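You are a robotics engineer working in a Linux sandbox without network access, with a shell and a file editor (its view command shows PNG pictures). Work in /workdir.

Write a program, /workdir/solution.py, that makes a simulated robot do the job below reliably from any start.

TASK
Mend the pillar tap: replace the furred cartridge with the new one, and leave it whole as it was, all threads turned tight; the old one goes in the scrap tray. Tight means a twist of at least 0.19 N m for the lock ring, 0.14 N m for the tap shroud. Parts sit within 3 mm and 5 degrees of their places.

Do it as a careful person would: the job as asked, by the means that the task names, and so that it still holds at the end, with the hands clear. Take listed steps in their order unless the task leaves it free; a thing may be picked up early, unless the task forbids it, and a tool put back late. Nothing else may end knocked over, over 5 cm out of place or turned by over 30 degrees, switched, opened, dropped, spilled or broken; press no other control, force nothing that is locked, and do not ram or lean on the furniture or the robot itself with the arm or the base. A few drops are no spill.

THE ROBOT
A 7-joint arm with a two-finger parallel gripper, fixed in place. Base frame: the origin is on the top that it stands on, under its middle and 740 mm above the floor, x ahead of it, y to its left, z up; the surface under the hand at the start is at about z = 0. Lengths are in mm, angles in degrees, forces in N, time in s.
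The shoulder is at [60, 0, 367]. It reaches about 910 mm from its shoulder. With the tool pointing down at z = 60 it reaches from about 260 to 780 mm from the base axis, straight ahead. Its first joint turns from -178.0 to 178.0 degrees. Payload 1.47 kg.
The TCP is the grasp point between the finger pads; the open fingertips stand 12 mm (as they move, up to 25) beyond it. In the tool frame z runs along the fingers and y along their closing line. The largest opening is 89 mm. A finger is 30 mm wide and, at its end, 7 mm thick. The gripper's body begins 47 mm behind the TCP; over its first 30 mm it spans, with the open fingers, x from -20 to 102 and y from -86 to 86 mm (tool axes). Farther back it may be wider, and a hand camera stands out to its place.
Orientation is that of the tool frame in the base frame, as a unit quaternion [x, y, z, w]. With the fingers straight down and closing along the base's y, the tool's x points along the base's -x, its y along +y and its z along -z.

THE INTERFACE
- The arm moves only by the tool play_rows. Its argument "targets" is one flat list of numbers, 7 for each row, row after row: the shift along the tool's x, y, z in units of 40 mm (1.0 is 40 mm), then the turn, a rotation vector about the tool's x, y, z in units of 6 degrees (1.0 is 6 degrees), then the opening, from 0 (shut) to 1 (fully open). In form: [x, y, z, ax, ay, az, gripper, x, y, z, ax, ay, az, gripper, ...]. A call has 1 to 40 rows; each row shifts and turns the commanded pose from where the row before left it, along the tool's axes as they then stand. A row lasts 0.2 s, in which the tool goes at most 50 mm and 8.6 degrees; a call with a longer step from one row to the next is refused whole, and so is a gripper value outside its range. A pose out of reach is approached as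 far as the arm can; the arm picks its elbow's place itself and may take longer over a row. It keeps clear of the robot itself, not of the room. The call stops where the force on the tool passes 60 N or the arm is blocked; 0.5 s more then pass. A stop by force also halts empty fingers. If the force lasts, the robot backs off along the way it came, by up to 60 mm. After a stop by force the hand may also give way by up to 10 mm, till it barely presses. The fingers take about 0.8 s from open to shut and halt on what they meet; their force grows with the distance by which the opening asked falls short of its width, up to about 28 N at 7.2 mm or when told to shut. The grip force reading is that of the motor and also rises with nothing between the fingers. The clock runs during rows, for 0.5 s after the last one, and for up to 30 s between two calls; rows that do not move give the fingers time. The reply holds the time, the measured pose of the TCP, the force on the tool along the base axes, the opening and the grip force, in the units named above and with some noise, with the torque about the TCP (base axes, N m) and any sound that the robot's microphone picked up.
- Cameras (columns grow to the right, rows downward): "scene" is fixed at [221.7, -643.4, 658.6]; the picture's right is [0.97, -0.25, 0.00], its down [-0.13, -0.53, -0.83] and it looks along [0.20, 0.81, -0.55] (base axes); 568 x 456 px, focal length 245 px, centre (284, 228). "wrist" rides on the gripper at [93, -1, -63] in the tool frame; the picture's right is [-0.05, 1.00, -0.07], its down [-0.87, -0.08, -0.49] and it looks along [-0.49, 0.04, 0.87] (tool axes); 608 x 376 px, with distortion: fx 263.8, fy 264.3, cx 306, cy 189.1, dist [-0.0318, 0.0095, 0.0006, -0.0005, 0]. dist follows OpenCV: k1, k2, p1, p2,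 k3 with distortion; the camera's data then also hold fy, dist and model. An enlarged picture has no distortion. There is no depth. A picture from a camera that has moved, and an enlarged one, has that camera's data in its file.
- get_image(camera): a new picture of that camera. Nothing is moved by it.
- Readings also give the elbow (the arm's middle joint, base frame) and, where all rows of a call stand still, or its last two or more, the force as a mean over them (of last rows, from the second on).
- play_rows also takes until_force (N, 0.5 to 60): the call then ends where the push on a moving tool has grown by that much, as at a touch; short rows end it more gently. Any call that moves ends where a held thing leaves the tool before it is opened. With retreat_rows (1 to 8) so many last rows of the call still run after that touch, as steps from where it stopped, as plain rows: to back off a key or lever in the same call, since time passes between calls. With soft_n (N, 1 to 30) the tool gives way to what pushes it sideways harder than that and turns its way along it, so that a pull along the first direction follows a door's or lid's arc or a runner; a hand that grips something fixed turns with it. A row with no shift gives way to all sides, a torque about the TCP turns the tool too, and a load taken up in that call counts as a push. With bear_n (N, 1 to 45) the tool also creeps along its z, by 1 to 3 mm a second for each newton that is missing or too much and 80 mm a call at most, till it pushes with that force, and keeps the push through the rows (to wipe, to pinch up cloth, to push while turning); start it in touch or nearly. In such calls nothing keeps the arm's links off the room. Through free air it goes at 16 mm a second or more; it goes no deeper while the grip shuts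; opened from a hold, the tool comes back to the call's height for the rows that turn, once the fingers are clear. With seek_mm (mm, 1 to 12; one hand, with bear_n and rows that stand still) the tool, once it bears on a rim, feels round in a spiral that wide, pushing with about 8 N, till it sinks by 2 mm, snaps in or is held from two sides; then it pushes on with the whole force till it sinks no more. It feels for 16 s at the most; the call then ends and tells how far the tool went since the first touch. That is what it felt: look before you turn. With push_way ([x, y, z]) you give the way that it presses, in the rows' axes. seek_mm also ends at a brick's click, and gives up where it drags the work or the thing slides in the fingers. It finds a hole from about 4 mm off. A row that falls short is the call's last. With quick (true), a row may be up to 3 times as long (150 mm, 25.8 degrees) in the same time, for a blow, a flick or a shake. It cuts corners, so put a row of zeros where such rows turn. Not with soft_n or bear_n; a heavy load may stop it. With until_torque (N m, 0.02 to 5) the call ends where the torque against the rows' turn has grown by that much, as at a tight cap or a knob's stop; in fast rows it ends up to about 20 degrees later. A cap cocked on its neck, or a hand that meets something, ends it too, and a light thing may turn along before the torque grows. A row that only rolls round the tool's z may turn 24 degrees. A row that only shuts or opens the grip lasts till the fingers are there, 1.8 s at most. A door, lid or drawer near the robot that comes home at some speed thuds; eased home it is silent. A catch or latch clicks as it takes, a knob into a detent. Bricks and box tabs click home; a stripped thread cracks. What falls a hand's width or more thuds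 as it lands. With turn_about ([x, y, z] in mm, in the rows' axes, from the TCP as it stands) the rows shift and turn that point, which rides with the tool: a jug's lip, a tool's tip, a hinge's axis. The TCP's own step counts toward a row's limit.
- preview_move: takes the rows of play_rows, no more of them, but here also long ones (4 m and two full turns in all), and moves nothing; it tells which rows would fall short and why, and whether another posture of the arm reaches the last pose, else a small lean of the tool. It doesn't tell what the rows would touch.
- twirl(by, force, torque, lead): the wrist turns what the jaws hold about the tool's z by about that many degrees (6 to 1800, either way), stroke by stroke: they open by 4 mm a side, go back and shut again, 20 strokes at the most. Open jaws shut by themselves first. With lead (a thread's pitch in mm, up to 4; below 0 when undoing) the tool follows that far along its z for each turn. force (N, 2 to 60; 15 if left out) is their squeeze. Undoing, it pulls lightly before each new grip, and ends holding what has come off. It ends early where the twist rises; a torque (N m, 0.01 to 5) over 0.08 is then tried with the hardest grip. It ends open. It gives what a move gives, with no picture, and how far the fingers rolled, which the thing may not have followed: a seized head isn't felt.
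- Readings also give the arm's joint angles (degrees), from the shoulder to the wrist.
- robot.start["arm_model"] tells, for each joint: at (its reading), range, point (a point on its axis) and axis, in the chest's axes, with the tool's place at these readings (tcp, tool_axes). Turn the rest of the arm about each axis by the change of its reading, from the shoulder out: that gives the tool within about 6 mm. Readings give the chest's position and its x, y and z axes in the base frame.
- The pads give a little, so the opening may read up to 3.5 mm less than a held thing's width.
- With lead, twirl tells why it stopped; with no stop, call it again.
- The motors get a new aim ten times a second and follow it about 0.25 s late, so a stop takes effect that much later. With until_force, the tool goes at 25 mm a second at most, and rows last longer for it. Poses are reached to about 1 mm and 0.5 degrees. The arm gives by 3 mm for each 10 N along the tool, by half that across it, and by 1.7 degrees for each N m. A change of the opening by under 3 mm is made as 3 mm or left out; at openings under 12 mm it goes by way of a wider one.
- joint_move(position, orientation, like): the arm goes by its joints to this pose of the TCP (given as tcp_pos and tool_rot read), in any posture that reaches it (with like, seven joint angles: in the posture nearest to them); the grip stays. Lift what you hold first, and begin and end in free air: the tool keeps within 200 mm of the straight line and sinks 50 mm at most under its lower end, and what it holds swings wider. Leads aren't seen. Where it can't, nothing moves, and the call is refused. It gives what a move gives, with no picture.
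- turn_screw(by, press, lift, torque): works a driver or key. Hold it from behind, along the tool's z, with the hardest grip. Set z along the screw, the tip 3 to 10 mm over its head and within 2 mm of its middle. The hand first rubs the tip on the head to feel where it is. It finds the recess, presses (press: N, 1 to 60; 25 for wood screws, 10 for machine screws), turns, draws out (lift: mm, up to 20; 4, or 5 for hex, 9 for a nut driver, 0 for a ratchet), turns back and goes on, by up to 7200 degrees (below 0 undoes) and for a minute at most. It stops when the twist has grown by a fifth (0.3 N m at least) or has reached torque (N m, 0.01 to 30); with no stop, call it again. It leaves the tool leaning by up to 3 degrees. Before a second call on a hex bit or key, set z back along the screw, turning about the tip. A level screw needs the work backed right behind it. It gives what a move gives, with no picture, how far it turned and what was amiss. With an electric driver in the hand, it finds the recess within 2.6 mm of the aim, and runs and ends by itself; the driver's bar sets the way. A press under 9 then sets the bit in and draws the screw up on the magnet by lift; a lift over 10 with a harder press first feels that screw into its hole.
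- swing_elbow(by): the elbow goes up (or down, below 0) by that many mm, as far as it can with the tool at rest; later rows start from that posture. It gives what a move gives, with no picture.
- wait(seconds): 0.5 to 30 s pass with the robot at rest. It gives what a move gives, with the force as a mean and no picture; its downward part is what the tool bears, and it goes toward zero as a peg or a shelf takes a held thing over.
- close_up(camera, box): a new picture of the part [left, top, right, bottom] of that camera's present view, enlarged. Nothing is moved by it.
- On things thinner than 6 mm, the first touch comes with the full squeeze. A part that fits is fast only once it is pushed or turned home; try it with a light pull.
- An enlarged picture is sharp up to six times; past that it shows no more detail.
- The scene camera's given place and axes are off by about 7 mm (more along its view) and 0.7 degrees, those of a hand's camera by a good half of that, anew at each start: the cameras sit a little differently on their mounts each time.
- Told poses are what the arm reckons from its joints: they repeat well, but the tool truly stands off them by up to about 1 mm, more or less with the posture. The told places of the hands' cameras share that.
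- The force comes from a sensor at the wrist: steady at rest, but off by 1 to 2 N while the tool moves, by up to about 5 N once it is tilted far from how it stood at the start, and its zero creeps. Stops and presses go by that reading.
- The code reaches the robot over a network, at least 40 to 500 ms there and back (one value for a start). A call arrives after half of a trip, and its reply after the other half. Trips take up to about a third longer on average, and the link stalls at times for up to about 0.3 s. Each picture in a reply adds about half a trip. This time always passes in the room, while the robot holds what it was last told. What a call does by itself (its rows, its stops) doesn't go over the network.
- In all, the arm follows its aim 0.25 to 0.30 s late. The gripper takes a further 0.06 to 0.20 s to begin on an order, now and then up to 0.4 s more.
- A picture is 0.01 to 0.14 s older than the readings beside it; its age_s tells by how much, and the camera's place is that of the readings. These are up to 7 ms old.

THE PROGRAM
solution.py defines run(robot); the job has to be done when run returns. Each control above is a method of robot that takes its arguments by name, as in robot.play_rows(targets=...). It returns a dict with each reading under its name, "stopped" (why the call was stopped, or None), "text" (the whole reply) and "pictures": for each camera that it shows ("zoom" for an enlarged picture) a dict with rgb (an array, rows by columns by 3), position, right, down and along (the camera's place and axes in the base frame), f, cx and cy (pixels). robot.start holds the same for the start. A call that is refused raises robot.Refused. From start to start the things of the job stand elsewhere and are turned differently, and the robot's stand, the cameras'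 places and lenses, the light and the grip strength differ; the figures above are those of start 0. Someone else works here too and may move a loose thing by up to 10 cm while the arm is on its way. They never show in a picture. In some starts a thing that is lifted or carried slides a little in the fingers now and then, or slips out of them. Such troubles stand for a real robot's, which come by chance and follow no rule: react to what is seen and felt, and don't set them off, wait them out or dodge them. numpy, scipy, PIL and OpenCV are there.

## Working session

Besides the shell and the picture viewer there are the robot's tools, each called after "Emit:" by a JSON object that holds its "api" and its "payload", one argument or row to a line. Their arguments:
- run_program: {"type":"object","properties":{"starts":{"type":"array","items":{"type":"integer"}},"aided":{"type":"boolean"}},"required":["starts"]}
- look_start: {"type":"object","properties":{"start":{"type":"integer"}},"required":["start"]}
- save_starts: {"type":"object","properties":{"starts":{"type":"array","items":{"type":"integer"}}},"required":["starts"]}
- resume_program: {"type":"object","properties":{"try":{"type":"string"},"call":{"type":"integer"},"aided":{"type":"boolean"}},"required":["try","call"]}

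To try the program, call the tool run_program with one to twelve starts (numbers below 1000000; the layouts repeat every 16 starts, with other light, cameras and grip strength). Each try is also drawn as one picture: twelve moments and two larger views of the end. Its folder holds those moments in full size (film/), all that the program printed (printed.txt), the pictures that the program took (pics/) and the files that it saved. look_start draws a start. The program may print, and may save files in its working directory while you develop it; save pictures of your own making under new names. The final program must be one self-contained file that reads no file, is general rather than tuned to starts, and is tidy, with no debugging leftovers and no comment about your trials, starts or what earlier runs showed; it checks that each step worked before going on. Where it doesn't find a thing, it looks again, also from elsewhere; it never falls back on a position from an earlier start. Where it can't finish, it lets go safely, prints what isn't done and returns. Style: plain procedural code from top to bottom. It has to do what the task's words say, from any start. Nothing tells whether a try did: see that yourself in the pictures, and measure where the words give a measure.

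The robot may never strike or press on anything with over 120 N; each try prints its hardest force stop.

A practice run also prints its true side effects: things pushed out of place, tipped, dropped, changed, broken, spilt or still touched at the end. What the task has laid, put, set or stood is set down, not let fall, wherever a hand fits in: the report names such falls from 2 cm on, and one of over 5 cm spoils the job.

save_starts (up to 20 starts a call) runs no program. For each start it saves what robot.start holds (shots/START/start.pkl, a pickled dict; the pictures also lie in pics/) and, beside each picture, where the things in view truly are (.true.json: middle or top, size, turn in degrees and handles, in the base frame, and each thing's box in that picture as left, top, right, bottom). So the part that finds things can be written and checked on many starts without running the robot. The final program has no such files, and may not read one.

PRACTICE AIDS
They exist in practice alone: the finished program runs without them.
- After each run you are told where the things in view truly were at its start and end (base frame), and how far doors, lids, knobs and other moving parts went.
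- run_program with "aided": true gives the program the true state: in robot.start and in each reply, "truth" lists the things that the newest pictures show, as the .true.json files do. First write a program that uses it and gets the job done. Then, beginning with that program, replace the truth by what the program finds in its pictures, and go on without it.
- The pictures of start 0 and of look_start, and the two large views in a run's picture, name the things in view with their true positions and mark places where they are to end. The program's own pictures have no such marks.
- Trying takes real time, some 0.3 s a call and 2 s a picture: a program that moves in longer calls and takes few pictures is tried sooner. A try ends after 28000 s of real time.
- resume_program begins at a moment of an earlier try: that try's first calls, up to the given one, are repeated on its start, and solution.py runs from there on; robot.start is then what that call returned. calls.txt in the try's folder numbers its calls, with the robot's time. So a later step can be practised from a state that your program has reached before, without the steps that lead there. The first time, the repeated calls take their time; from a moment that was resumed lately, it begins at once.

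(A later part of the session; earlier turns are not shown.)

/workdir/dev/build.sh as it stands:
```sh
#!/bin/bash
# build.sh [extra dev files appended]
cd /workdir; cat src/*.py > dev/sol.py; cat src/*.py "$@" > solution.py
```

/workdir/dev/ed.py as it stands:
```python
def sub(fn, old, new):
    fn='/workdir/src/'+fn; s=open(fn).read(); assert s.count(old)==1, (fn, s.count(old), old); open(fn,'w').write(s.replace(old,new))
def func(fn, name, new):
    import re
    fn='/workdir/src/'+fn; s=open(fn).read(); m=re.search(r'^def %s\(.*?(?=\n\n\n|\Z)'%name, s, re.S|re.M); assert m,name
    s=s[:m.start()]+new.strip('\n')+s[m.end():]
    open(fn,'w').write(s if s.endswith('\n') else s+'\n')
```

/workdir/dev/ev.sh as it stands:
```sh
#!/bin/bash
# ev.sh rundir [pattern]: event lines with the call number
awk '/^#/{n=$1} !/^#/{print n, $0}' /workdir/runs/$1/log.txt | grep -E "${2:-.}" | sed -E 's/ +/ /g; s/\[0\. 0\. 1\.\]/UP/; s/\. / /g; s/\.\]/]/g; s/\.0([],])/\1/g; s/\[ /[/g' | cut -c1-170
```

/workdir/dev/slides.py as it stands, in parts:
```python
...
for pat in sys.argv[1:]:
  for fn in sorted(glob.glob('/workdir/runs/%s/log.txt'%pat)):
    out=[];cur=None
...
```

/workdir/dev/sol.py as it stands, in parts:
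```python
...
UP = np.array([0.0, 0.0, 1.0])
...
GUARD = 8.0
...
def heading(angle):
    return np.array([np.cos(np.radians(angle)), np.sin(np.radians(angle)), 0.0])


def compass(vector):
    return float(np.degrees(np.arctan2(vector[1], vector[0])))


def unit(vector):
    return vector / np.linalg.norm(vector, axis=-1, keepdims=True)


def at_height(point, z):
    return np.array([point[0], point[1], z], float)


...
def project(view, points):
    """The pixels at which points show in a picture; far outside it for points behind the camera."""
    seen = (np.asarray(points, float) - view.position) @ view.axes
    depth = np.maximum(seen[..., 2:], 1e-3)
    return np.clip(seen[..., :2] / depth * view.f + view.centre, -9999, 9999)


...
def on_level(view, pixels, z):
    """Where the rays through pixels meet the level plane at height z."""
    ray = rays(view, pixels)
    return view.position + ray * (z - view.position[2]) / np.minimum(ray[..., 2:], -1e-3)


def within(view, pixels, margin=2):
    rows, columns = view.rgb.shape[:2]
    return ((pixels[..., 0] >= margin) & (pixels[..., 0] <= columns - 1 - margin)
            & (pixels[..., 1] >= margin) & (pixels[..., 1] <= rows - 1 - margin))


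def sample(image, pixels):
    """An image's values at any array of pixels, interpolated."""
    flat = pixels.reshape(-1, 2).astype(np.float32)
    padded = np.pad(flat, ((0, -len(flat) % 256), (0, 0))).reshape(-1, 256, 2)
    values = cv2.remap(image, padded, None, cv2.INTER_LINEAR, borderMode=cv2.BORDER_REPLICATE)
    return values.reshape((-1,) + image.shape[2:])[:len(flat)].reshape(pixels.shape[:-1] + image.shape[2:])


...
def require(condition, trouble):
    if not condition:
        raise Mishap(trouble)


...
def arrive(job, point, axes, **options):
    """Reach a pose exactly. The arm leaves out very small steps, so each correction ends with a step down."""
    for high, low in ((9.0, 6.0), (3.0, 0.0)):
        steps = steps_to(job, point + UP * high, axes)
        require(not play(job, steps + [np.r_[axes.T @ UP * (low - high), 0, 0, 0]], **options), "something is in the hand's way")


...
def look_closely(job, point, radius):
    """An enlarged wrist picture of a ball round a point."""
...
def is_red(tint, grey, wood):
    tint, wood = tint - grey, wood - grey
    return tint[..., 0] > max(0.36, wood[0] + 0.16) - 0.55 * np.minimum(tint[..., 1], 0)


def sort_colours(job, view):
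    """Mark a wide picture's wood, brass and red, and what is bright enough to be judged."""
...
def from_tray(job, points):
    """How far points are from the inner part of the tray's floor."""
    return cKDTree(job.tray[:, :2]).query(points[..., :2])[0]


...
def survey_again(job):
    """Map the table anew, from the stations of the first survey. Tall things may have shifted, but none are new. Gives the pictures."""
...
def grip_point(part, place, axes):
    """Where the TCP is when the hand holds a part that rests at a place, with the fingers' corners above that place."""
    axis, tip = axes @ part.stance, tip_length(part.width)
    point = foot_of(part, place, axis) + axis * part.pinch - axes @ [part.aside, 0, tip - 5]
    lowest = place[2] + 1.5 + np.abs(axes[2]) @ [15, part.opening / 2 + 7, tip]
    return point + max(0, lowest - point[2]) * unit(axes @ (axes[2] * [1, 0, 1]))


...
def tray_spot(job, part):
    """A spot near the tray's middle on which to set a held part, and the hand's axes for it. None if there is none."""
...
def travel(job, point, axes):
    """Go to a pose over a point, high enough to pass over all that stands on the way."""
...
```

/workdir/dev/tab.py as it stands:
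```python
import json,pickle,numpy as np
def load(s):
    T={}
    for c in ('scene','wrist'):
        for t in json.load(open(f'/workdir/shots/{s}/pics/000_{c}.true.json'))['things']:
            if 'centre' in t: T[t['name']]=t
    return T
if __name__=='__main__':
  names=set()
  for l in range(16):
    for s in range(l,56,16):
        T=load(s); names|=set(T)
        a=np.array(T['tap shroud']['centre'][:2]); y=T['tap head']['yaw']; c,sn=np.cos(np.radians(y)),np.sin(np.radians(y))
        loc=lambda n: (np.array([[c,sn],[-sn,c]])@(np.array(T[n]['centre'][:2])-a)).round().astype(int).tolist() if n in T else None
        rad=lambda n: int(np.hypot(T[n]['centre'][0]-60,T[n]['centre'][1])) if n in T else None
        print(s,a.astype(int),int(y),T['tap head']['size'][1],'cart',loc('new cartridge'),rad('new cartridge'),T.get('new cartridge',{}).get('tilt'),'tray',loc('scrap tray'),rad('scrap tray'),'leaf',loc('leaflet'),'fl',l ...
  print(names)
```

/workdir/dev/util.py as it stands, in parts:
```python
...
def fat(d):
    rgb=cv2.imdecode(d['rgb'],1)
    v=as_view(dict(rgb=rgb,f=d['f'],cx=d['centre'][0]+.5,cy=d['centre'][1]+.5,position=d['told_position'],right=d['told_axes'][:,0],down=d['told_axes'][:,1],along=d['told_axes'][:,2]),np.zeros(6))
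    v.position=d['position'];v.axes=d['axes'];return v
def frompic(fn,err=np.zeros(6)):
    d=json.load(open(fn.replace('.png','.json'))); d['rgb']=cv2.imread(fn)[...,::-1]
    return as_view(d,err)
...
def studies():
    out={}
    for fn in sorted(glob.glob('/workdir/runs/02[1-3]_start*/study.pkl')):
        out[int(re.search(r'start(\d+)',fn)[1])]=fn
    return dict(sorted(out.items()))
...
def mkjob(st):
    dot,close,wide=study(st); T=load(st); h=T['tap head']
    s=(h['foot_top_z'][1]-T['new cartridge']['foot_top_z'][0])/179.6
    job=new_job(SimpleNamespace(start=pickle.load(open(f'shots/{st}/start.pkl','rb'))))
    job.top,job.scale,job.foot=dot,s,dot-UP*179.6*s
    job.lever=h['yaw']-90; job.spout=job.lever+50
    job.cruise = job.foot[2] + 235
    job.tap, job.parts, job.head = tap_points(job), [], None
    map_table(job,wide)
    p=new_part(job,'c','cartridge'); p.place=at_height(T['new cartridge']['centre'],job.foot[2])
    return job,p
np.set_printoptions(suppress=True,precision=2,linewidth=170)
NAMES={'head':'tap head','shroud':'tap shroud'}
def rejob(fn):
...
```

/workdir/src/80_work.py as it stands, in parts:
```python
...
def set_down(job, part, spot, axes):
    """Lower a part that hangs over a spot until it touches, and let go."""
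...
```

```bash
cd /workdir && ls runs/036_start60/pics | head -50; sed -n 200,212p runs/036_start60/calls.txt | cut -c1-150; cat dev/mont.py
```

```text
000_scene.json
000_scene.png
000_wrist.json
000_wrist.png
003_zoom.json
003_zoom.png
006_zoom.json
006_zoom.png
009_wrist.json
009_wrist.png
010_zoom.json
010_zoom.png
014_wrist.json
014_wrist.png
015_zoom.json
015_zoom.png
018_wrist.json
018_wrist.png
019_zoom.json
019_zoom.png
023_wrist.json
023_wrist.png
024_zoom.json
024_zoom.png
027_wrist.json
027_wrist.png
028_zoom.json
028_zoom.png
032_zoom.json
032_zoom.png
035_zoom.json
035_zoom.png
039_zoom.json
039_zoom.png
042_zoom.json
042_zoom.png
046_zoom.json
046_zoom.png
242_zoom.json
242_zoom.png
248_zoom.json
248_zoom.png
252_wrist.json
252_wrist.png
256_wrist.json
256_wrist.png
259_wrist.json
259_wrist.png
262_wrist.json
262_wrist.png
200 384.2 s play_rows
201 387.0 s play_rows
202 392.5 s play_rows
203 393.5 s play_rows
204 393.6 s close_up
205 395.1 s play_rows
206 396.1 s play_rows
207 401.5 s play_rows
208 403.3 s play_rows
209 405.5 s play_rows
210 405.6 s close_up
211 407.0 s play_rows
212 411.1 s play_rows
import sys
from PIL import Image, ImageDraw
def mont(files, cols, out='/tmp/m.png', scale=1.0, crop=None, label=True):
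    ims=[Image.open(f).convert('RGB') if isinstance(f,str) else Image.fromarray(f) for f in files]
    if crop: ims=[i.crop(crop) for i in ims]
    if scale!=1: ims=[i.resize((int(i.width*scale),int(i.height*scale)),Image.LANCZOS) for i in ims]
    w=max(i.width for i in ims);h=max(i.height for i in ims)
    W=Image.new('RGB',(w*cols,h*((len(ims)+cols-1)//cols)))
    for k,i in enumerate(ims):
        W.paste(i,(w*(k%cols),h*(k//cols)))
        if label: ImageDraw.Draw(W).text((w*(k%cols)+2,h*(k//cols)+2),(label[k] if isinstance(label,list) else files[k].split('/')[-1] if isinstance(files[k],str) else str(k)),fill=(255,255,0))
    W.save(out)
if __name__=='__main__':
    mont(sys.argv[3:],int(sys.argv[1]),scale=float(sys.argv[2]))
```

```bash
cd /workdir && python dev/mont.py 2 1 runs/036_start60/pics/242_zoom.png runs/036_start60/pics/248_zoom.png runs/036_start60/pics/252_wrist.png runs/036_start60/pics/259_wrist.png; python - <<'E'
import cv2,numpy as np
for n in ('242','248'):
    im=cv2.imread(f'/workdir/runs/036_start60/pics/{n}_zoom.png')[...,::-1]; print(im.shape)
E
```

```text
(378, 608, 3)
(378, 608, 3)
```

View /tmp/m.png

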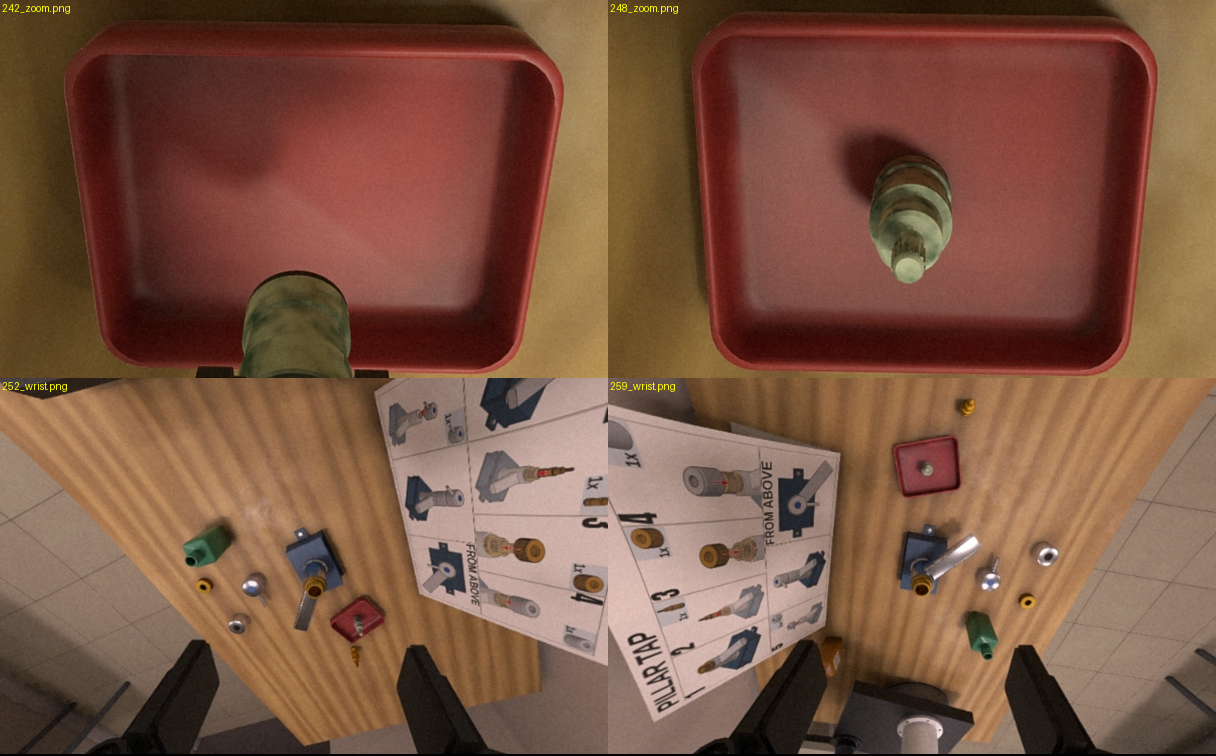

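```bash
cd /workdir && cat > dev/t3.py <<'E'
from util import *
import os
for d in sorted(glob.glob('runs/02[5-9]_*')+glob.glob('runs/03[0126]_*')):
    st=int(re.search(r'start(\d+)',d)[1]); T=load(st%16)
    if not os.path.exists(d+'/log.txt'): continue
    m=re.findall(r'scrap tray \[(-?\d+), (-?\d+), (-?\d+)\]',open(d+'/log.txt').read())
    if not m: continue
    c=np.array(m[-1],float)-UP*8
    h=T['tap head']; job=SimpleNamespace(foot=at_height(T['tap shroud']['centre'],c[2]-4),lever=h['yaw']-90)
    wide=[frompic(f) for f in sorted(glob.glob(d+'/pics/0[0-4]*_wrist.png'))[1:]][-5:]
    try:
        for v in wide: sort_colours(job,v)
    except Exception as e: print(d,e); continue
    grey,wood=np.median([v.colours for v in wide],0)
    out=[]
    for f in sorted(glob.glob(d+'/pics/*_zoom.json')):
        j=json.load(open(f)); w=unit(c-np.array(j['position']))
        v=frompic(f.replace('.json','.png'))
        if np.linalg.norm(project(v,c)-[304,189])<70:
            px=project(v,[c+heading(a)*19 for a in range(0,360,10)]); t=np.median(sample(v.tint,px),0)-grey
            px=project(v,[c+heading(a)*78 for a in range(0,360,5)]); px=px[within(v,px)]; u=np.median(sample(v.tint,px),0)-grey if len(px) else np.zeros(2)
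            out.append('%.2f@%d(w%.2f@%d)'%(np.linalg.norm(t),compass(t),np.linalg.norm(u),compass(u)))
    ts=[np.median(sample(v.tint,project(v,[c+heading(a)*19 for a in range(0,360,10)])),0)-grey for v in wide if within(v,project(v,c))]
    print(d[5:],'wood %.2f@%d'%(np.linalg.norm(wood-grey),compass(wood-grey)),'wide',' '.join('%.2f@%d'%(np.linalg.norm(t),compass(t)) for t in ts),'|',*out[:2])
E
python dev/t3.py
```

```text
025_start0 wood 0.41@-61 wide 0.98@-6 0.91@-6 0.61@2 0.86@-4 0.96@-6 |
025_start11 wood 0.27@-67 wide 1.08@-15 0.94@-10 1.10@-15 1.12@-15 |
025_start12 wood 0.21@-52 wide 0.83@6 0.73@7 0.57@9 0.79@6 0.83@5 |
025_start4 wood 0.25@-31 wide 0.86@-7 0.93@-9 0.89@-8 0.81@-5 0.61@-1 |
025_start5 wood 0.26@-70 wide 0.88@7 0.83@8 0.58@13 0.66@11 0.83@8 |
025_start7 wood 0.23@-52 wide 0.81@-20 0.52@-7 0.76@-18 0.82@-22 0.09@-34 | 0.07@115(w0.25@-58) 0.05@124(w0.23@-56)
026_start0 wood 0.25@-46 wide 0.57@3 0.57@3 0.57@4 |
026_start13 wood 0.51@-77 wide 0.57@-13 0.57@-14 0.56@-13 |
026_start16 wood 0.15@-41 wide 0.48@5 0.46@5 0.47@5 |
026_start18 wood 0.20@-59 wide 0.50@-5 0.50@-5 0.50@-5 |
026_start2 wood 0.25@-46 wide 0.53@-3 0.52@-3 0.52@-3 |
026_start22 wood 0.23@-33 wide 0.66@-16 0.66@-15 0.66@-16 |
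026_start29 wood 0.16@-25 wide 0.48@-1 0.49@-1 0.50@-1 |
026_start3 wood 0.22@-20 wide  |
026_start32 wood 0.17@-59 wide 0.57@15 0.56@14 0.56@14 |
026_start35 wood 0.28@-59 wide 0.65@4 0.64@3 0.65@3 |
026_start45 wood 0.19@-22 wide 0.46@-3 0.46@-3 0.46@-3 |
026_start6 wood 0.31@-73 wide 0.67@-4 0.66@-4 0.67@-4 |
027_start0 wood 0.40@-61 wide 0.98@-6 0.91@-6 0.61@2 0.85@-3 0.95@-6 | 0.68@7(w0.32@-46)
027_start10 wood 0.37@-73 wide 0.89@9 0.84@10 0.58@13 0.81@10 0.88@9 |
027_start14 wood 0.41@-68 wide 0.83@12 0.78@13 1.03@10 1.08@9 1.01@9 | 0.86@0(w0.53@-79)
027_start4 wood 0.25@-31 wide 0.87@-7 0.94@-9 0.89@-8 0.81@-5 0.61@0 | 1.17@7(w0.44@-8)
027_start7 wood 0.23@-52 wide 0.81@-20 0.52@-7 0.76@-19 0.82@-22 0.07@-33 | 0.07@117(w0.24@-58) 0.05@125(w0.23@-56)
027_start9 wood 0.23@-28 wide 0.91@-4 0.83@-2 0.61@3 0.68@1 0.89@-4 | 0.83@16(w0.99@11)
028_start0 wood 0.40@-61 wide 0.97@-6 0.91@-6 0.61@2 0.87@-3 0.96@-6 | 0.71@5(w0.31@-47) 0.49@13(w0.30@-57)
028_start10 wood 0.37@-73 wide 0.89@9 0.84@10 0.58@13 0.81@10 0.88@9 |
028_start14 wood 0.41@-68 wide 0.83@12 0.79@13 1.03@10 1.07@9 1.01@9 | 0.87@0(w0.57@-79) 0.78@0(w0.53@-79)
028_start4 wood 0.25@-31 wide 0.86@-7 0.93@-9 0.89@-8 0.82@-5 0.60@0 | 1.17@7(w0.44@-9) 1.07@8(w0.42@-9)
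028_start7 wood 0.23@-52 wide 0.81@-20 0.52@-7 0.76@-18 0.82@-22 0.08@-34 | 0.07@116(w0.25@-58) 0.05@126(w0.23@-56)
028_start9 wood 0.23@-29 wide 0.91@-4 0.83@-2 0.61@3 0.69@0 0.89@-4 | 0.84@16(w0.98@11) 0.76@17(w0.35@12)
029_start1 wood 0.46@-70 wide 0.94@-27 0.86@-26 0.53@-14 0.71@-20 0.86@-26 | 0.98@-32(w0.73@-71)
029_start15 wood 0.54@-78 wide 0.76@15 0.90@12 0.04@-151 0.78@14 0.49@18 |
029_start2 wood 0.43@-60 wide 0.81@-17 0.61@-11 0.67@-12 0.96@-22 0.05@-86 | 0.76@-15(w0.51@-60) 0.78@-15(w0.50@-60)
029_start3 wood 0.26@-24 wide 0.93@0 0.89@0 0.89@0 0.94@0 |
029_start6 wood 0.32@-75 wide 0.95@-15 0.89@-13 0.72@-5 0.89@-14 0.94@-15 |
029_start8 wood 0.21@-62 wide 0.93@-21 0.90@-21 0.77@-17 0.70@-15 0.90@-20 | 0.66@-18(w0.22@-61) 0.70@-19(w0.22@-60)
030_start48 wood 0.22@-56 wide 1.02@-3 0.96@-2 0.71@3 0.97@-3 1.03@-3 | 0.69@-1(w0.22@-65) 0.47@0(w0.28@-74)
030_start49 wood 0.31@-46 wide 0.74@-16 0.59@-11 0.50@-8 0.79@-18 0.85@-19 | 0.58@6(w0.31@-21) 0.46@9(w0.25@-13)
030_start50 wood 0.36@-71 wide 0.05@-106 0.89@5 0.67@8 0.63@9 0.77@6 | 0.83@17(w0.39@-67) 0.73@16(w0.39@-69)
030_start51 wood 0.35@-78 wide 1.06@-27 0.98@-25 0.77@-17 0.94@-24 1.05@-28 |
030_start53 wood 0.17@-30 wide 0.95@6 0.75@8 0.68@8 0.94@5 0.97@5 | 0.84@9(w0.22@-11) 0.80@9(w0.20@-12)
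030_start54 wood 0.24@-20 wide 1.10@14 1.03@15 0.84@16 1.04@15 1.06@14 | 0.86@6(w0.30@-21) 0.69@7(w0.31@-30)
032_start1 wood 0.46@-70 wide 0.96@-27 0.89@-25 0.58@-15 0.69@-19 0.83@-23 |
032_start11 wood 0.27@-67 wide 1.07@-14 0.96@-11 1.10@-16 1.12@-16 |
032_start13 wood 0.59@-77 wide 0.93@-24 0.86@-22 0.85@-21 0.93@-23 | 0.75@-26(w0.67@-79) 0.53@-21(w0.62@-78)
032_start2 wood 0.43@-60 wide 0.81@-18 0.60@-10 0.67@-12 0.95@-23 0.06@-65 | 0.73@-15(w0.52@-60)
032_start53 wood 0.17@-30 wide 0.95@6 0.75@8 0.70@8 0.95@5 0.97@5 |
032_start8 wood 0.21@-62 wide 0.93@-21 0.90@-21 0.78@-17 0.71@-15 0.90@-20 | 0.76@-22(w0.22@-59) 0.63@-18(w0.18@-56)
036_start58 wood 0.22@-37 wide 0.79@-19 0.69@-16 0.74@-16 0.79@-18 | 0.59@-14(w0.37@-40) 0.51@-12(w0.34@-38)
036_start59 wood 0.54@-77 wide 1.01@-2 0.88@0 0.74@2 0.97@-2 1.02@-3 | 0.76@-9(w0.50@-86)
036_start60 wood 0.28@-59 wide 0.81@5 0.68@8 0.59@10 0.77@5 0.80@4 | 0.50@-3(w0.41@-71) 0.45@-6(w0.50@-78)
036_start63 wood 0.18@-19 wide 0.65@-18 0.75@-21 0.04@-116 0.69@-19 0.44@-10 | 0.77@-28(w0.25@-35) 0.71@-27(w0.23@-32)
036_start67 wood 0.26@-33 wide 1.05@-24 0.99@-23 0.93@-20 1.06@-23 | 0.66@-9(w0.32@-32) 0.54@-5(w0.30@-29)
036_start68 wood 0.32@-44 wide 0.79@-6 0.84@-9 0.80@-7 0.75@-4 0.55@-1 | 0.69@-6(w0.34@-52) 0.60@-6(w0.32@-52)
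```

```bash
cd /workdir && cat > dev/t3.py <<'E'
from util import *
import os
def margin(v,c,grey,wood):
    px=project(v,np.array([[c+UP*8+heading(a)*r for r in range(20,66,3)] for a in range(0,360,10)]))
    t=sample(v.tint,px)-grey; w=wood-grey
    m=t[...,0]-(max(0.36,w[0]+0.16)-0.55*np.minimum(t[...,1],0))
    return np.percentile(np.sort(m,1)[:,-2],33)
for d in sorted(glob.glob('runs/02[89]_*')+glob.glob('runs/03[0126]_*')):
    st=int(re.search(r'start(\d+)',d)[1]); T=load(st%16)
    if not os.path.exists(d+'/log.txt'): continue
    m=re.findall(r'scrap tray \[(-?\d+), (-?\d+), (-?\d+)\]',open(d+'/log.txt').read())
    if not m: continue
    c=np.array(m[-1],float)-UP*8
    h=T['tap head']; job=SimpleNamespace(foot=at_height(T['tap shroud']['centre'],c[2]-4),lever=h['yaw']-90)
    wide=[frompic(f) for f in sorted(glob.glob(d+'/pics/0[0-4]*_wrist.png'))[1:]][-5:]
    for v in wide: sort_colours(job,v)
    grey,wood=np.median([v.colours for v in wide],0)
    pos=[];neg=[]
    for f in sorted(glob.glob(d+'/pics/*_zoom.json'))[:60]:
        v=frompic(f.replace('.json','.png'))
        g=on_level(v,np.array([304,189]),c[2])
        if int(f.split('/')[-1][:3])<100: continue
        if np.linalg.norm(g-c)<30: pos.append(margin(v,c,grey,wood))
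        elif np.linalg.norm(g-c)>90: neg.append(margin(v,g,grey,wood))
    print(d[5:],'moved' if len(set(m))>2 else '',np.round(pos[:3],2),'neg max %.2f'%max(neg,default=-9))
E
python dev/t3.py
```

```text
028_start0  [0.46 0.53] neg max -0.32
028_start10  [] neg max -0.46
028_start14  [0.53 0.48] neg max -0.45
028_start4  [0.81 0.81] neg max 0.00
028_start7  [0.14 0.12] neg max -0.30
028_start9  [0.56 0.67] neg max 0.03
029_start1  [] neg max -0.41
029_start15 moved [] neg max -9.00
029_start2  [0.32 0.32] neg max -0.35
029_start3  [] neg max -0.17
029_start6  [] neg max -0.45
029_start8  [0.19 0.22 0.23] neg max -0.35
030_start48  [0.41 0.45] neg max -0.42
030_start49  [0.33 0.43] neg max -0.16
030_start50  [0.56 0.52] neg max -0.32
030_start51  [] neg max -0.43
030_start53  [0.48 0.49] neg max -0.20
030_start54  [0.51 0.53] neg max -0.20
032_start1 moved [] neg max -0.37
032_start11  [] neg max -0.19
032_start13 moved [0.16 0.11] neg max -0.51
032_start2  [] neg max -0.32
032_start53  [] neg max -0.20
032_start8  [0.21 0.2 ] neg max -0.35
036_start58  [0.2  0.21] neg max -0.19
036_start59  [0.36 0.32] neg max -0.50
036_start60 moved [0.22 0.3  0.31] neg max -9.00
036_start63  [0.12 0.11] neg max -0.21
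036_start67  [0.29 0.17] neg max -0.18
036_start68  [0.29 0.29] neg max -0.31
```

```bash
cd /workdir && cat > dev/t.py <<'E'
from ed import *
func('70_parts.py','tray_shows','''
def tray_shows(job, spot):
    """Whether the tray's red shows on most sides of a spot."""
    view = look_closely(job, spot, 65)
    pixels = project(view, [spot + UP * 8 + np.outer(np.arange(20, 66, 3), heading(angle)) for angle in range(0, 360, 10)])
    red = is_red(sample(view.tint, pixels), *np.median([old.colours for old in job.survey], 0))
    return (red.sum(1) > 1).mean() > 0.67
''')
func('80_work.py','scrap','''
def over_tray(job, part):
    """Bring a held part over the tray. Gives the spot under it and the hand's axes."""
    pose = tray_spot(job, part)
    require(pose is not None, "the tray is out of reach")
    spot, axes = pose
    travel(job, grip_point(part, spot, axes), axes)
    arrive(job, grip_point(part, spot, axes) + UP * 55, axes, until_force=GUARD)
    return pose


def scrap(job, part):
    spot, axes = over_tray(job, part)
    if not tray_shows(job, spot):
        survey_again(job)
        spot, axes = over_tray(job, part)
    set_down(job, part, spot, axes)
    if not tray_shows(job, spot):
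        survey_again(job)
        require(from_tray(job, spot) < 10, f"the {part.name} is not in the tray")
''')
E
cd dev && python t.py && cd .. && dev/build.sh && cat dev/slips.py && python dev/slips.py '02[5-9]*' | tail -20;  python dev/slips.py '03[0126]*' | tail -30
```

```text
import re,glob,sys
for fn in sorted(glob.glob('runs/%s/log.txt'%(sys.argv[1] if len(sys.argv)>1 else '*'))):
    L=open(fn).read().split('\n'); g=None
    for i,l in enumerate(L):
        m=re.match(r'#(\d+) (\d+) (\S+) p \[(.*?)\]',l)
        if not m: continue
        if 'grasp' in m[3] or 'set_jaws' in m[3]: g=m
        if 'left the tool' in l and g:
            print(fn[5:-8],m[1],m[3][-32:],'dt',int(m[2])-int(g[2]),'from',g[4],'at',m[4],'|',l.split('|')[1][:60], '||', L[i+1].split('|')[-1][:50])
025_start0 65 park>set_down>travel>move dt 15 from 468.8, 88.7, 175.4 at 469.0, 85.1, 235.1 |   || 
025_start7 252 sh_in>pick_up>pick_up>rise>shift dt 2 from 347.3, 103.1, 56.7 at 346.9, 103.6, 86.9 |  new cartridge [330, 104, 30] y37 t7 in(2,16,57) || 
026_start22 108 rise>shift dt 1 from 595.4, 31.4, 58.1 at 594.3, 32.0, 159.2 |  new cartridge [569, -32, 6] y159 t90 ||  
026_start29 94 rise>shift dt 2 from 644.6, 11.5, 52.8 at 644.9, 11.7, 226.7 |  new cartridge [663, 6, 26] y-138 t30 ||  new cartridge [680, -1, 2] y-110 t90
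028_start0 228 sh_in>lower_on>travel>rise>shift dt 2 from 614.6, 177.9, 59.8 at 614.3, 177.7, 95.1 |  new cartridge [606, 177, 32] y-100 t0 ||  
029_start2 105 carry>park>travel>move dt 13 from 296.6, -276.7, 167.2 at 294.4, -278.6, 236.1 |  tap head [285, -289, 156] y-42 t0 ||  
029_start2 250 carry>park>travel>move dt 18 from 296.7, -276.2, 144.5 at 290.9, -277.5, 235.9 |   ||  
029_start8 96 carry>park>travel>rise>shift dt 14 from 528.6, 81.9, 165.1 at 528.8, 81.9, 236.4 |  tap head [537, 67, 153] y25 t0 ||  
030_start48 227 carry>pick_up>rise>shift dt 1 from 614.7, 178.7, 60.2 at 614.0, 179.0, 90.3 |  new cartridge [610, 180, 32] y-84 t0 in(-0,4,58) ||  
030_start51 227 carry>pick_up>rise>shift dt 1 from 657.6, 155.5, 58.2 at 657.6, 155.6, 88.7 |  new cartridge [659, 155, 31] y-117 t2 in(0,-2,58) ||  new cartridge [658, 155, 31] y-117 t0 in(0,-1,58)
030_start51 250 rry>push_in>lower_on>travel>move dt 6 from 658.8, 156.4, 57.8 at 561.5, 118.2, 242.9 |  new cartridge [581, 108, 18] y21 t74 ||  new cartridge [708, 128, 10] y7 t90
036_start68 241 carry>pick_up>rise>shift dt 1 from 62.6, 602.8, 74.6 at 62.0, 603.0, 104.2 |  new cartridge [43, 568, 11] y140 t88 ||  new cartridge [44, 569, 9] y138 t90
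036_start68 339 sh_in>lower_on>travel>rise>shift dt 4 from 536.7, 157.7, 59.0 at 535.9, 158.2, 339.3 |  new cartridge [511, 149, 19] y43 t72 ||  new cartridge [512, 150, 9] y114 t90
```

```bash
cd /workdir && sed -i "s/^PDROP.*/PDROP = {'head': 0.7, 'shroud': 0.7, 'lock ring': 0.7, 'furred cartridge': 0.0, 'new cartridge': 0.0}/" dev/drop.py && dev/build.sh dev/log.py dev/drop.py
```

```text
(no output)
```

Emit:
{"api": "run_program", "payload": {
  "starts": [60,0,9,13,6,2],
  "aided": true
}}

```text
start 60: the program ran to its end; ended at 601 s after 352 calls; force stops 0; side effects: tap shroud on the floor; picture: runs/037_start60/film.png
truly, at the start (base frame, mm): new cartridge middle [784.0, 215.0, 31.0], turned -107.0 degrees; tap shroud middle [499.0, 175.0, 124.0], turned -157.0 degrees; tap head middle [502.0, 158.0, 157.0], turned 12.0 degrees; scrap tray top [676.0, 237.0, 4.0], turned 121.0 degrees; leaflet middle [419.0, 461.0, 131.0], turned 8.0 degrees; shampoo flask middle [397.0, -16.0, 60.0], turned 2.0 degrees
truly, at the end (base frame, mm): new cartridge middle [784.0, 215.0, 31.0], turned -107.0 degrees; lock ring middle [499.0, 175.0, 125.0], turned 136.0 degrees; tap head middle [522.0, 18.0, 16.0], turned 102.0 degrees; furred cartridge middle [499.0, 175.0, 129.0], turned 12.0 degrees; scrap tray top [676.0, 237.0, 4.0], turned 121.0 degrees; shampoo flask middle [397.0, -16.0, 60.0], turned 2.0 degrees; scrap tray middle [676.0, 237.0, 12.0], turned 121.0 degrees; leaflet middle [419.0, 461.0, 131.0], turned 8.0 degrees
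Trying again, as the head slipped
Trying again, as the shroud slipped
Trying again, as the shroud is not in the fingers
Trying again, as the shroud is not in the fingers
Trying again, as the shroud is not in the fingers
Trying again, as the shroud is not in the fingers
Trying again, as the shroud is not in the fingers
Trying again, as the shroud is not in the fingers
Trying again, as the shroud is not in the fingers
Trying again, as the shroud is not in the fingers
Stopped, as the shroud is not in the fingers. Not done: unscrew the shroud; unscrew the lock ring; put the furred cartridge in the scrap tray; push in the new cartridge; screw the lock ring tight; screw the shroud tight; snap on the head.

start 0: the program ran to its end; ended at 389 s after 197 calls; force stops 0; side effects: none; picture: runs/037_start0/film.png
truly, at the start (base frame, mm): new cartridge middle [614.0, 179.0, 32.0], turned -95.0 degrees; tap shroud middle [468.0, 89.0, 128.0], turned 137.0 degrees; tap head middle [465.0, 72.0, 162.0], turned -10.0 degrees; scrap tray top [652.0, 56.0, 4.0], turned 122.0 degrees; shampoo flask middle [277.0, -57.0, 60.0], turned -4.0 degrees; scrap tray middle [652.0, 56.0, 11.0], turned 122.0 degrees
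truly, at the end (base frame, mm): new cartridge middle [614.0, 179.0, 32.0], turned -95.0 degrees; lock ring middle [468.0, 89.0, 129.0], turned -10.0 degrees; tap shroud middle [468.0, 89.0, 130.0], turned -34.0 degrees; tap head middle [476.0, -81.0, 17.0], turned 89.0 degrees; furred cartridge middle [468.0, 89.0, 133.0], turned -10.0 degrees; scrap tray top [652.0, 56.0, 4.0], turned 122.0 degrees; shampoo flask middle [277.0, -57.0, 60.0], turned -4.0 degrees; scrap tray middle [652.0, 56.0, 11.0], turned 122.0 degrees; leaflet middle [571.0, 366.0, 132.0], turned -8.0 degrees
Trying again, as the head slipped
Trying again, as the head slipped
Trying again, as the shroud slipped
Stopped, as it found no way there; nothing moved. Not done: unscrew the shroud; unscrew the lock ring; put the furred cartridge in the scrap tray; push in the new cartridge; screw the lock ring tight; screw the shroud tight; snap on the head.

start 9: the program ran to its end; ended at 2232 s after 1295 calls; force stops 0; side effects: tap head on the floor; green flask was pushed out of place; picture: runs/037_start9/film.png
truly, at the start (base frame, mm): new cartridge middle [494.0, 367.0, 30.0], turned -50.0 degrees; tap shroud middle [505.0, 270.0, 120.0], turned -141.0 degrees; tap head middle [508.0, 254.0, 152.0], turned 11.0 degrees; scrap tray top [717.0, 214.0, 4.0], turned 22.0 degrees; hand wash flask middle [241.0, 388.0, 60.0], turned 48.0 degrees; shampoo flask middle [381.0, 4.0, 60.0], turned 47.0 degrees
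truly, at the end (base frame, mm): new cartridge middle [494.0, 367.0, 30.0], turned -50.0 degrees; tap shroud middle [505.0, 270.0, 120.0], turned -140.0 degrees; furred cartridge middle [505.0, 270.0, 124.0], turned 11.0 degrees; scrap tray top [717.0, 214.0, 4.0], turned 22.0 degrees; scrap tray middle [717.0, 214.0, 13.0], turned 22.0 degrees; shampoo flask middle [330.0, -20.0, 60.0], turned 35.0 degrees; leaflet middle [576.0, 571.0, 140.0], turned 3.0 degrees; hand wash flask middle [241.0, 388.0, 60.0], turned 48.0 degrees
Trying again, as the head slipped
Trying again, as the head is not to be seen
Trying again, as the head is not in the fingers
Trying again, as the head is not to be seen
Trying again, as the head is not to be seen
Trying again, as the head is not to be seen
Trying again, as something is in the hand's way
Trying again, as the head is not to be seen
Trying again, as the head is not to be seen
Stopped, as the head is not to be seen. Not done: take off the head; unscrew the shroud; unscrew the lock ring; put the furred cartridge in the scrap tray; push in the new cartridge; screw the lock ring tight; screw the shroud tight; snap on the head.

start 13: the program ran to its end; ended at 1795 s after 1190 calls; force stops 0; side effects: none; picture: runs/037_start13/film.png
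truly, at the start (base frame, mm): new cartridge middle [645.0, 12.0, 23.0], turned -178.0 degrees; tap shroud middle [461.0, 9.0, 114.0], turned -10.0 degrees; tap head middle [458.0, -8.0, 148.0], turned -10.0 degrees; scrap tray top [688.0, -108.0, -4.0], turned 90.0 degrees; shampoo flask middle [259.0, -211.0, 52.0], turned -79.0 degrees
truly, at the end (base frame, mm): new cartridge middle [645.0, 12.0, 23.0], turned -178.0 degrees; tap shroud middle [470.0, 10.0, 132.0], turned -30.0 degrees; tap head middle [469.0, -159.0, 8.0], turned 97.0 degrees; scrap tray top [688.0, -108.0, -4.0], turned 90.0 degrees; shampoo flask middle [259.0, -211.0, 52.0], turned -79.0 degrees; scrap tray middle [688.0, -108.0, 4.0], turned 90.0 degrees
Trying again, as the head slipped
Trying again, as the shroud slipped
Trying again, as something is in the hand's way
Trying again, as something is in the hand's way
Trying again, as something is in the hand's way
Trying again, as the shroud is not to be seen
Trying again, as something is in the hand's way
Trying again, as the shroud is not to be seen
Trying again, as the shroud is not to be seen
Trying again, as the shroud is not to be seen
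Stopped, as the shroud is not to be seen. Not done: unscrew the shroud; unscrew the lock ring; put the furred cartridge in the scrap tray; push in the new cartridge; screw the lock ring tight; screw the shroud tight; snap on the head.

start 6: the program ran to its end; ended at 2442 s after 1146 calls; force stops 0; side effects: tap head was dropped, not set down; tap shroud was dropped, not set down; picture: runs/037_start6/film.png
truly, at the start (base frame, mm): new cartridge middle [592.0, 31.0, 28.0], turned 161.0 degrees; tap shroud middle [419.0, 78.0, 124.0], turned 162.0 degrees; tap head middle [418.0, 60.0, 158.0], turned -4.0 degrees; scrap tray top [656.0, -21.0, -1.0], turned 84.0 degrees; leaflet middle [539.0, 291.0, 132.0], turned -18.0 degrees
truly, at the end (base frame, mm): tap shroud middle [419.0, 78.0, 123.0], turned -13.0 degrees; tap head middle [418.0, 60.0, 158.0], turned -4.0 degrees; furred cartridge middle [654.0, -18.0, 31.0], turned -107.0 degrees; scrap tray top [656.0, -21.0, -1.0], turned 84.0 degrees; leaflet middle [539.0, 291.0, 132.0], turned -18.0 degrees; shampoo flask middle [247.0, -158.0, 56.0], turned -7.0 degrees; hand wash flask middle [133.0, 262.0, 56.0], turned -14.0 degrees; scrap tray middle [656.0, -21.0, 7.0], turned 84.0 degrees
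Trying again, as the head slipped
Trying again, as the shroud slipped
Trying again, as the lock ring slipped
Trying again, as the lock ring is no longer where it was
Trying again, as the lock ring slipped
Trying again, as the shroud slipped
Trying again, as the head slipped
The tap is mended.

start 2: the program ran to its end; ended at 527 s after 337 calls; force stops 0; side effects: green flask was pushed out of place; picture: runs/037_start2/film.png
truly, at the start (base frame, mm): new cartridge middle [431.0, -306.0, 23.0], turned -110.0 degrees; tap shroud middle [297.0, -276.0, 119.0], turned -43.0 degrees; tap head middle [285.0, -289.0, 155.0], turned -43.0 degrees; scrap tray top [355.0, -423.0, -6.0], turned 124.0 degrees; leaflet middle [483.0, -51.0, 117.0], turned -48.0 degrees; hand wash flask middle [184.0, 66.0, 50.0], turned -11.0 degrees
truly, at the end (base frame, mm): new cartridge middle [431.0, -306.0, 23.0], turned -110.0 degrees; lock ring middle [297.0, -276.0, 121.0], turned 110.0 degrees; tap shroud middle [-72.0, -200.0, 7.0], turned 146.0 degrees; tap head middle [214.0, -441.0, 8.0], turned 77.0 degrees; furred cartridge middle [297.0, -277.0, 125.0], turned -43.0 degrees; scrap tray top [355.0, -423.0, -6.0], turned 124.0 degrees; shampoo flask middle [-56.0, -382.0, 50.0], turned -68.0 degrees
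Trying again, as the shroud slipped
Trying again, as a pose is out of the arm's reach
Trying again, as a pose is out of the arm's reach
Trying again, as a pose is out of the arm's reach
Trying again, as a pose is out of the arm's reach
Trying again, as a pose is out of the arm's reach
Trying again, as a pose is out of the arm's reach
Trying again, as a pose is out of the arm's reach
Trying again, as a pose is out of the arm's reach
Stopped, as a pose is out of the arm's reach. Not done: unscrew the shroud; unscrew the lock ring; put the furred cartridge in the scrap tray; push in the new cartridge; screw the lock ring tight; screw the shroud tight; snap on the head.
```

```bash
cd /workdir && for s in 60 0 2; do echo "== $s"; dev/ev.sh 037_start$s 'DROP|SIGHT|CHOOSE|CHANGED' | head -14; done
```

```text
== 60
#49 CHOOSE_HOLD head (0, 10, -100)
#68 DROP head [-0 1 246] -> [3 -17 159] 0
#79 SIGHT head [499 176 -1] -> 0.57 TAP UP [0 0 1] lever -0.4 true [502, 158, 158] 12.0 0
#79 CHOOSE_HOLD head (0, 10, -100)
#101 CHOOSE_HOLD shroud (0, 10, -90)
#147 DROP shroud [14 -15 246] -> [969 510 -673] 143
#158 SIGHT shroud [562 91 -1] -> 0.20 [560.7 117.6 -0.6] [0.81 -0.59 0 ] true [1517, 672, -718] 155.0 90
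#174 CHANGED_PLACES [[498.6, 6.8, -0.6], [186.6, 285.8, -0.6], [783.6, 216.8, -0.6], [768.6, -188.2, -0.6], [69.6, 369.8, -0.6], [96.6, 108.8, -0.6], [111.6, 54.8, -0.6]]
#185 SIGHT shroud [187 286 -1] -> 0.45 [161 289.3 -0.6] [-0.54 -0.84 0 ] true [1517, 672, -718] 155.0 90
#195 SIGHT shroud [769 -188 -1] -> 0.24 [775.1 -186.5 -0.6] [-0.98 -0.21 0 ] true [1517, 672, -718] 155.0 90
#204 SIGHT shroud [499 175 -1] -> 0.53 TAP [0 0 1.5] UP true [1517, 672, -718] 155.0 90
#204 CHOOSE_HOLD shroud (0, 10, -90)
#221 SIGHT shroud [499 175 109] -> 0.54 TAP [0 0 1.5] UP true [1517, 672, -718] 155.0 90
#221 CHOOSE_HOLD shroud (0, 10, -90)
== 0
#50 CHOOSE_HOLD head (0, 10, -112)
#75 SIGHT head [470 89 0] -> 0.62 TAP [-0.25 -0.5 1.25] UP lever -7.2 true [463, 72, 164] -17.0 0
#75 CHOOSE_HOLD head (0, 10, -120)
#101 SIGHT head [469 88 0] -> 0.62 TAP [0 0 1.25] UP lever -3.8 true [464, 72, 164] -14.0 0
#101 CHOOSE_HOLD head (0, 10, -116)
#123 CHOOSE_HOLD shroud (0, 10, -90)
#159 DROP shroud [-1 -0 183] -> [-1 -0 130] 0
#170 SIGHT shroud [468 89 0] -> 0.60 TAP [0 -0.25 2.25] UP true [468, 89, 130] -37.0 0
#170 CHOOSE_HOLD shroud (0, 10, -90)
== 2
#58 CHOOSE_HOLD head (0, 10, -84)
#79 CHOOSE_HOLD shroud (0, 10, -90)
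#132 DROP shroud [-44 -22 246] -> [-369 76 17] 180
#143 SIGHT shroud [160 -324 -10] -> 0.10 [138.8 -305.8 -10.2] [0.75 0.66 0 ] true [-72, -200, 7] 146.0 180
#159 CHANGED_PLACES [[203.8, -426.5, -10.2], [-93.2, -201.5, -10.2], [-33.2, -384.5, -10.2], [-96.2, -393.5, -10.2], [-63.2, -375.5, -10.2], [431.8, -306.5, -10.2], [-156
#173 SIGHT shroud [-93 -201 -10] -> 0.61 [-72.5 -201 -10.2] [0 0 -1] true [-72, -200, 7] 146.0 180
#173 CHOOSE_HOLD shroud (0, 16, 10)
#192 SIGHT shroud [-73 -201 -10] -> 0.60 [-72.4 -200.8 -10.2] [0 0 -1] true [-72, -200, 7] 146.0 180
#192 CHOOSE_HOLD shroud (-8, 16, -110)
#211 SIGHT shroud [-72 -201 -10] -> 0.61 [-72.4 -200.8 -10.2] [0 0 -1] true [-72, -200, 7] 146.0 180
#211 CHOOSE_HOLD shroud (8, 16, 0)
#230 SIGHT shroud [-72 -201 -10] -> 0.60 [-72.5 -200.7 -10.2] [0 0 -1] true [-72, -200, 7] 146.0 180
#230 CHOOSE_HOLD shroud (-16, 16, 140)
#249 SIGHT shroud [-73 -201 -10] -> 0.61 [-72.5 -200.8 -10.2] [0 0 -1] true [-72, -200, 7] 146.0 180
```

```bash
cd /workdir && for s in 9 13; do echo "== $s"; dev/ev.sh 037_start$s 'DROP|SIGHT|CHOOSE|CHANGED' | head -22; done;  dev/ev.sh 037_start6 'DROP'; tail -4 runs/037_start0/log.txt | cut -c1-220
```

```text
== 9
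#50 CHOOSE_HOLD head (0, 9, -109)
#70 DROP head [3 -12 246] -> [-836 -806 -724] 0
#81 SIGHT head [520 207 -0] -> 0.22 [505.9 230.5 40.1] [-0.16 -0.99 0 ] lever 146.2 true [-330, -536, -724] 175.0 0
#97 CHANGED_PLACES [[307.7, -39.2, -0.2], [310.7, -9.2, -0.2], [352.7, -6.2, -0.2], [337.7, -111.2, -0.2], [460.7, 260.8, 40.1], [550.7, 275.8, 40.1], [334.7, -150.2, -0.
#107 SIGHT head [308 -39 -0] -> 0.29 [323.2 -21.2 -0.2] [-0.82 -0.57 0 ] lever 80.6 true [-330, -536, -724] 175.0 0
#119 SIGHT head [311 -9 -0] -> 0.28 [317.2 -18.5 -0.2] [1 0.09 0 ] lever -61.4 true [-330, -536, -724] 175.0 0
#129 SIGHT head [506 270 -0] -> 0.17 TAP [-0.5 2.5 -0.25] UP lever 98.4 true [-330, -536, -724] 175.0 0
#139 SIGHT head [353 -6 -0] -> 0.40 [338.1 -18.7 -0.2] [-0.62 0.79 0 ] lever -53.4 true [-330, -536, -724] 175.0 0
#150 SIGHT head [338 -111 -0] -> 0.17 [363.8 -135.9 -0.2] [-0.17 0.98 0 ] lever -55.0 true [-330, -536, -724] 175.0 0
#161 SIGHT head [461 261 40] -> 0.22 [460.8 283 40.1] [0.22 -0.97 0 ] lever 112.2 true [-330, -536, -724] 175.0 0
#171 SIGHT head [551 276 40] -> 0.27 [524.1 259.2 40.1] [-0.73 -0.68 0 ] lever 80.0 true [-330, -536, -724] 175.0 0
#182 SIGHT head [335 -150 -0] -> 0.14 [335.7 -144.1 -0.2] [-0.21 0.98 0 ] lever 38.4 true [-330, -536, -724] 175.0 0
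#193 SIGHT head [257 -117 -0] -> 0.07 [276.1 -134.5 -0.2] [0 1 0] lever 105.6 true [-330, -536, -724] 175.0 0
#204 SIGHT head [248 396 -0] -> 0.40 [232.7 382.3 -0.2] [0.66 0.75 0 ] lever 14.8 true [-330, -536, -724] 175.0 0
#215 SIGHT head [520 207 -0] -> 0.22 [507.6 231.1 40.1] [-0.44 0.9 0 ] lever 75.4 true [-330, -536, -724] 175.0 0
#231 CHANGED_PLACES [[307.7, -39.2, -0.2], [310.7, -9.2, -0.2], [343.7, 5.8, -0.2], [337.7, -27.2, -0.2], [337.7, -111.2, -0.2], [256.7, -69.2, -0.2], [460.7, 260.8, 40.1
#242 SIGHT head [308 -39 -0] -> 0.27 [321.1 -19.2 -0.2] [-0.77 -0.64 0 ] lever 78.2 true [-330, -536, -724] 175.0 0
#252 SIGHT head [311 -9 -0] -> 0.29 [317.4 -18.7 -0.2] [1 0.09 0 ] lever -62.0 true [-330, -536, -724] 175.0 0
#262 SIGHT head [506 270 -0] -> 0.17 TAP [-0.75 2.5 -0.25] UP lever 99.0 true [-330, -536, -724] 175.0 0
#273 SIGHT head [344 6 -0] -> 0.46 [319.2 -2.2 -0.2] [0.42 -0.91 0 ] lever -54.0 true [-330, -536, -724] 175.0 0
#285 SIGHT head [338 -27 -0] -> 0.32 [341.2 -18 -0.2] [-0.68 0.73 0 ] lever -5.4 true [-330, -536, -724] 175.0 0
#296 SIGHT head [338 -111 -0] -> 0.16 [360.9 -136.2 -0.2] [-0.21 0.98 0 ] lever -47.6 true [-330, -536, -724] 175.0 0
== 13
#50 CHOOSE_HOLD head (0, 10, -101)
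#69 DROP head [0 0 226] -> [-3 -17 158] 0
#80 SIGHT head [460 10 -8] -> 0.62 TAP [0.25 -0.25 1 ] UP lever -1.8 true [458, -8, 149] -12.0 0
#80 CHOOSE_HOLD head (0, 10, -103)
#102 CHOOSE_HOLD shroud (0, 10, -90)
#146 DROP shroud [-1 -0 224] -> [9 1 140] 32
#157 SIGHT shroud [460 9 -8] -> 0.33 TAP [3 0 0] UP true [470, 10, 132] -30.0 32
#173 CHANGED_PLACES [[445.6, -173.8, -8.5], [487.6, 36.2, 32.8], [421.6, 15.2, 32.8], [127.6, -5.8, -8.5], [100.6, 135.2, -8.5], [91.6, 87.2, -8.5], [643.6, 15.2, -8.5], 
#182 SIGHT shroud [488 36 33] -> 0.35 [461 11.4 32.8] UP true [470, 10, 132] -30.0 32
#191 SIGHT shroud [422 15 33] -> 0.31 [447.4 4.6 32.8] [0 0 -1] true [470, 10, 132] -30.0 32
#200 SIGHT shroud [461 9 -8] -> 0.33 TAP [3.25 0 -0.25] UP true [470, 10, 132] -30.0 32
#209 SIGHT shroud [275 210 -8] -> 0.41 [264.2 228.4 -8.5] [0.89 0.45 0 ] true [470, 10, 132] -30.0 32
#218 SIGHT shroud [446 -174 -8] -> 0.00 [451.6 -159.5 -8.5] UP true [470, 10, 132] -30.0 32
#229 SIGHT shroud [644 15 -8] -> 0.00 [650.2 25.1 -8.5] [-0.66 0.75 0 ] true [470, 10, 132] -30.0 32
#229 CHOOSE_HOLD shroud (-40, 16, -111)
#246 SIGHT shroud [264 228 -8] -> 0.27 [265.1 235.3 -8.5] [0.39 0.92 0 ] true [470, 10, 132] -30.0 32
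#262 CHANGED_PLACES [[439.6, -164.8, -8.5], [250.6, 231.2, -8.5], [487.6, 36.2, 32.8], [289.6, 222.2, -8.5], [421.6, 15.2, 32.8], [244.6, 300.2, -8.5], [529.6, -35.8, -8.
#272 SIGHT shroud [251 231 -8] -> 0.28 [258.6 250.8 -8.5] [-0.95 -0.33 0 ] true [470, 10, 132] -30.0 32
#281 SIGHT shroud [488 36 33] -> 0.35 [461.3 14.6 32.8] [0.53 -0.85 0 ] true [470, 10, 132] -30.0 32
#290 SIGHT shroud [461 9 -8] -> 0.33 TAP [3 0 0] UP true [470, 10, 132] -30.0 32
#299 SIGHT shroud [290 222 -8] -> 0.41 [280.5 244.5 -8.5] [-0.68 -0.73 0 ] true [470, 10, 132] -30.0 32
#309 SIGHT shroud [422 15 33] -> 0.31 [447.2 10.6 32.8] [-0.93 -0.37 0 ] true [470, 10, 132] -30.0 32
#71 DROP head [55 -83 246] -> [-245 -327 17] 0
#167 DROP shroud [1 -1 183] -> [-0 0 130] 0
#250 DROP lock ring [48 -32 245] -> [89 20 11] 10
#440 DROP lock ring [198 -260 152] -> [171 -259 8] 0
#551 DROP shroud [-21 -90 244] -> [-114 -256 23] 90
#757 DROP head [91 -200 175] -> [259 -217 17] 90
#194 381 withdraw>shift p [468.9, 87.8, 194.2] y-78.2 F [-0.3, 0.2, -0.2] T 0.0 J [-128, -3, 140, 2, 39, -91] w 44.8   | tap shroud [469, 88, 181] y-34 t0 in(0,0,13)
#195 384 withdraw>shift p [468.6, 88.7, 143.9] y-78.1 F [0.1, 0.5, 0.5] T 0.03 J [-134, -11, 147, 11, 31, -97] w 44.8  stopped in row 12: the force on the tool changed by as much as was ask | tap shroud [468, 89, 130] y-
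#196 386 withdraw>set_jaws p [469.6, 88.3, 144.1] y-78.1 F [-0.1, 0.2, -0.0] T 0.01 J [-134, -11, 147, 11, 31, -97] w 58.0   | 
#197 388 withdraw>rise>shift p [468.2, 87.5, 339.2] y-78.1 F [-0.4, 0.1, 0.0] T -0.01 J [-132, 12, 147, -7, 64, -83] w 58.0   | 
```

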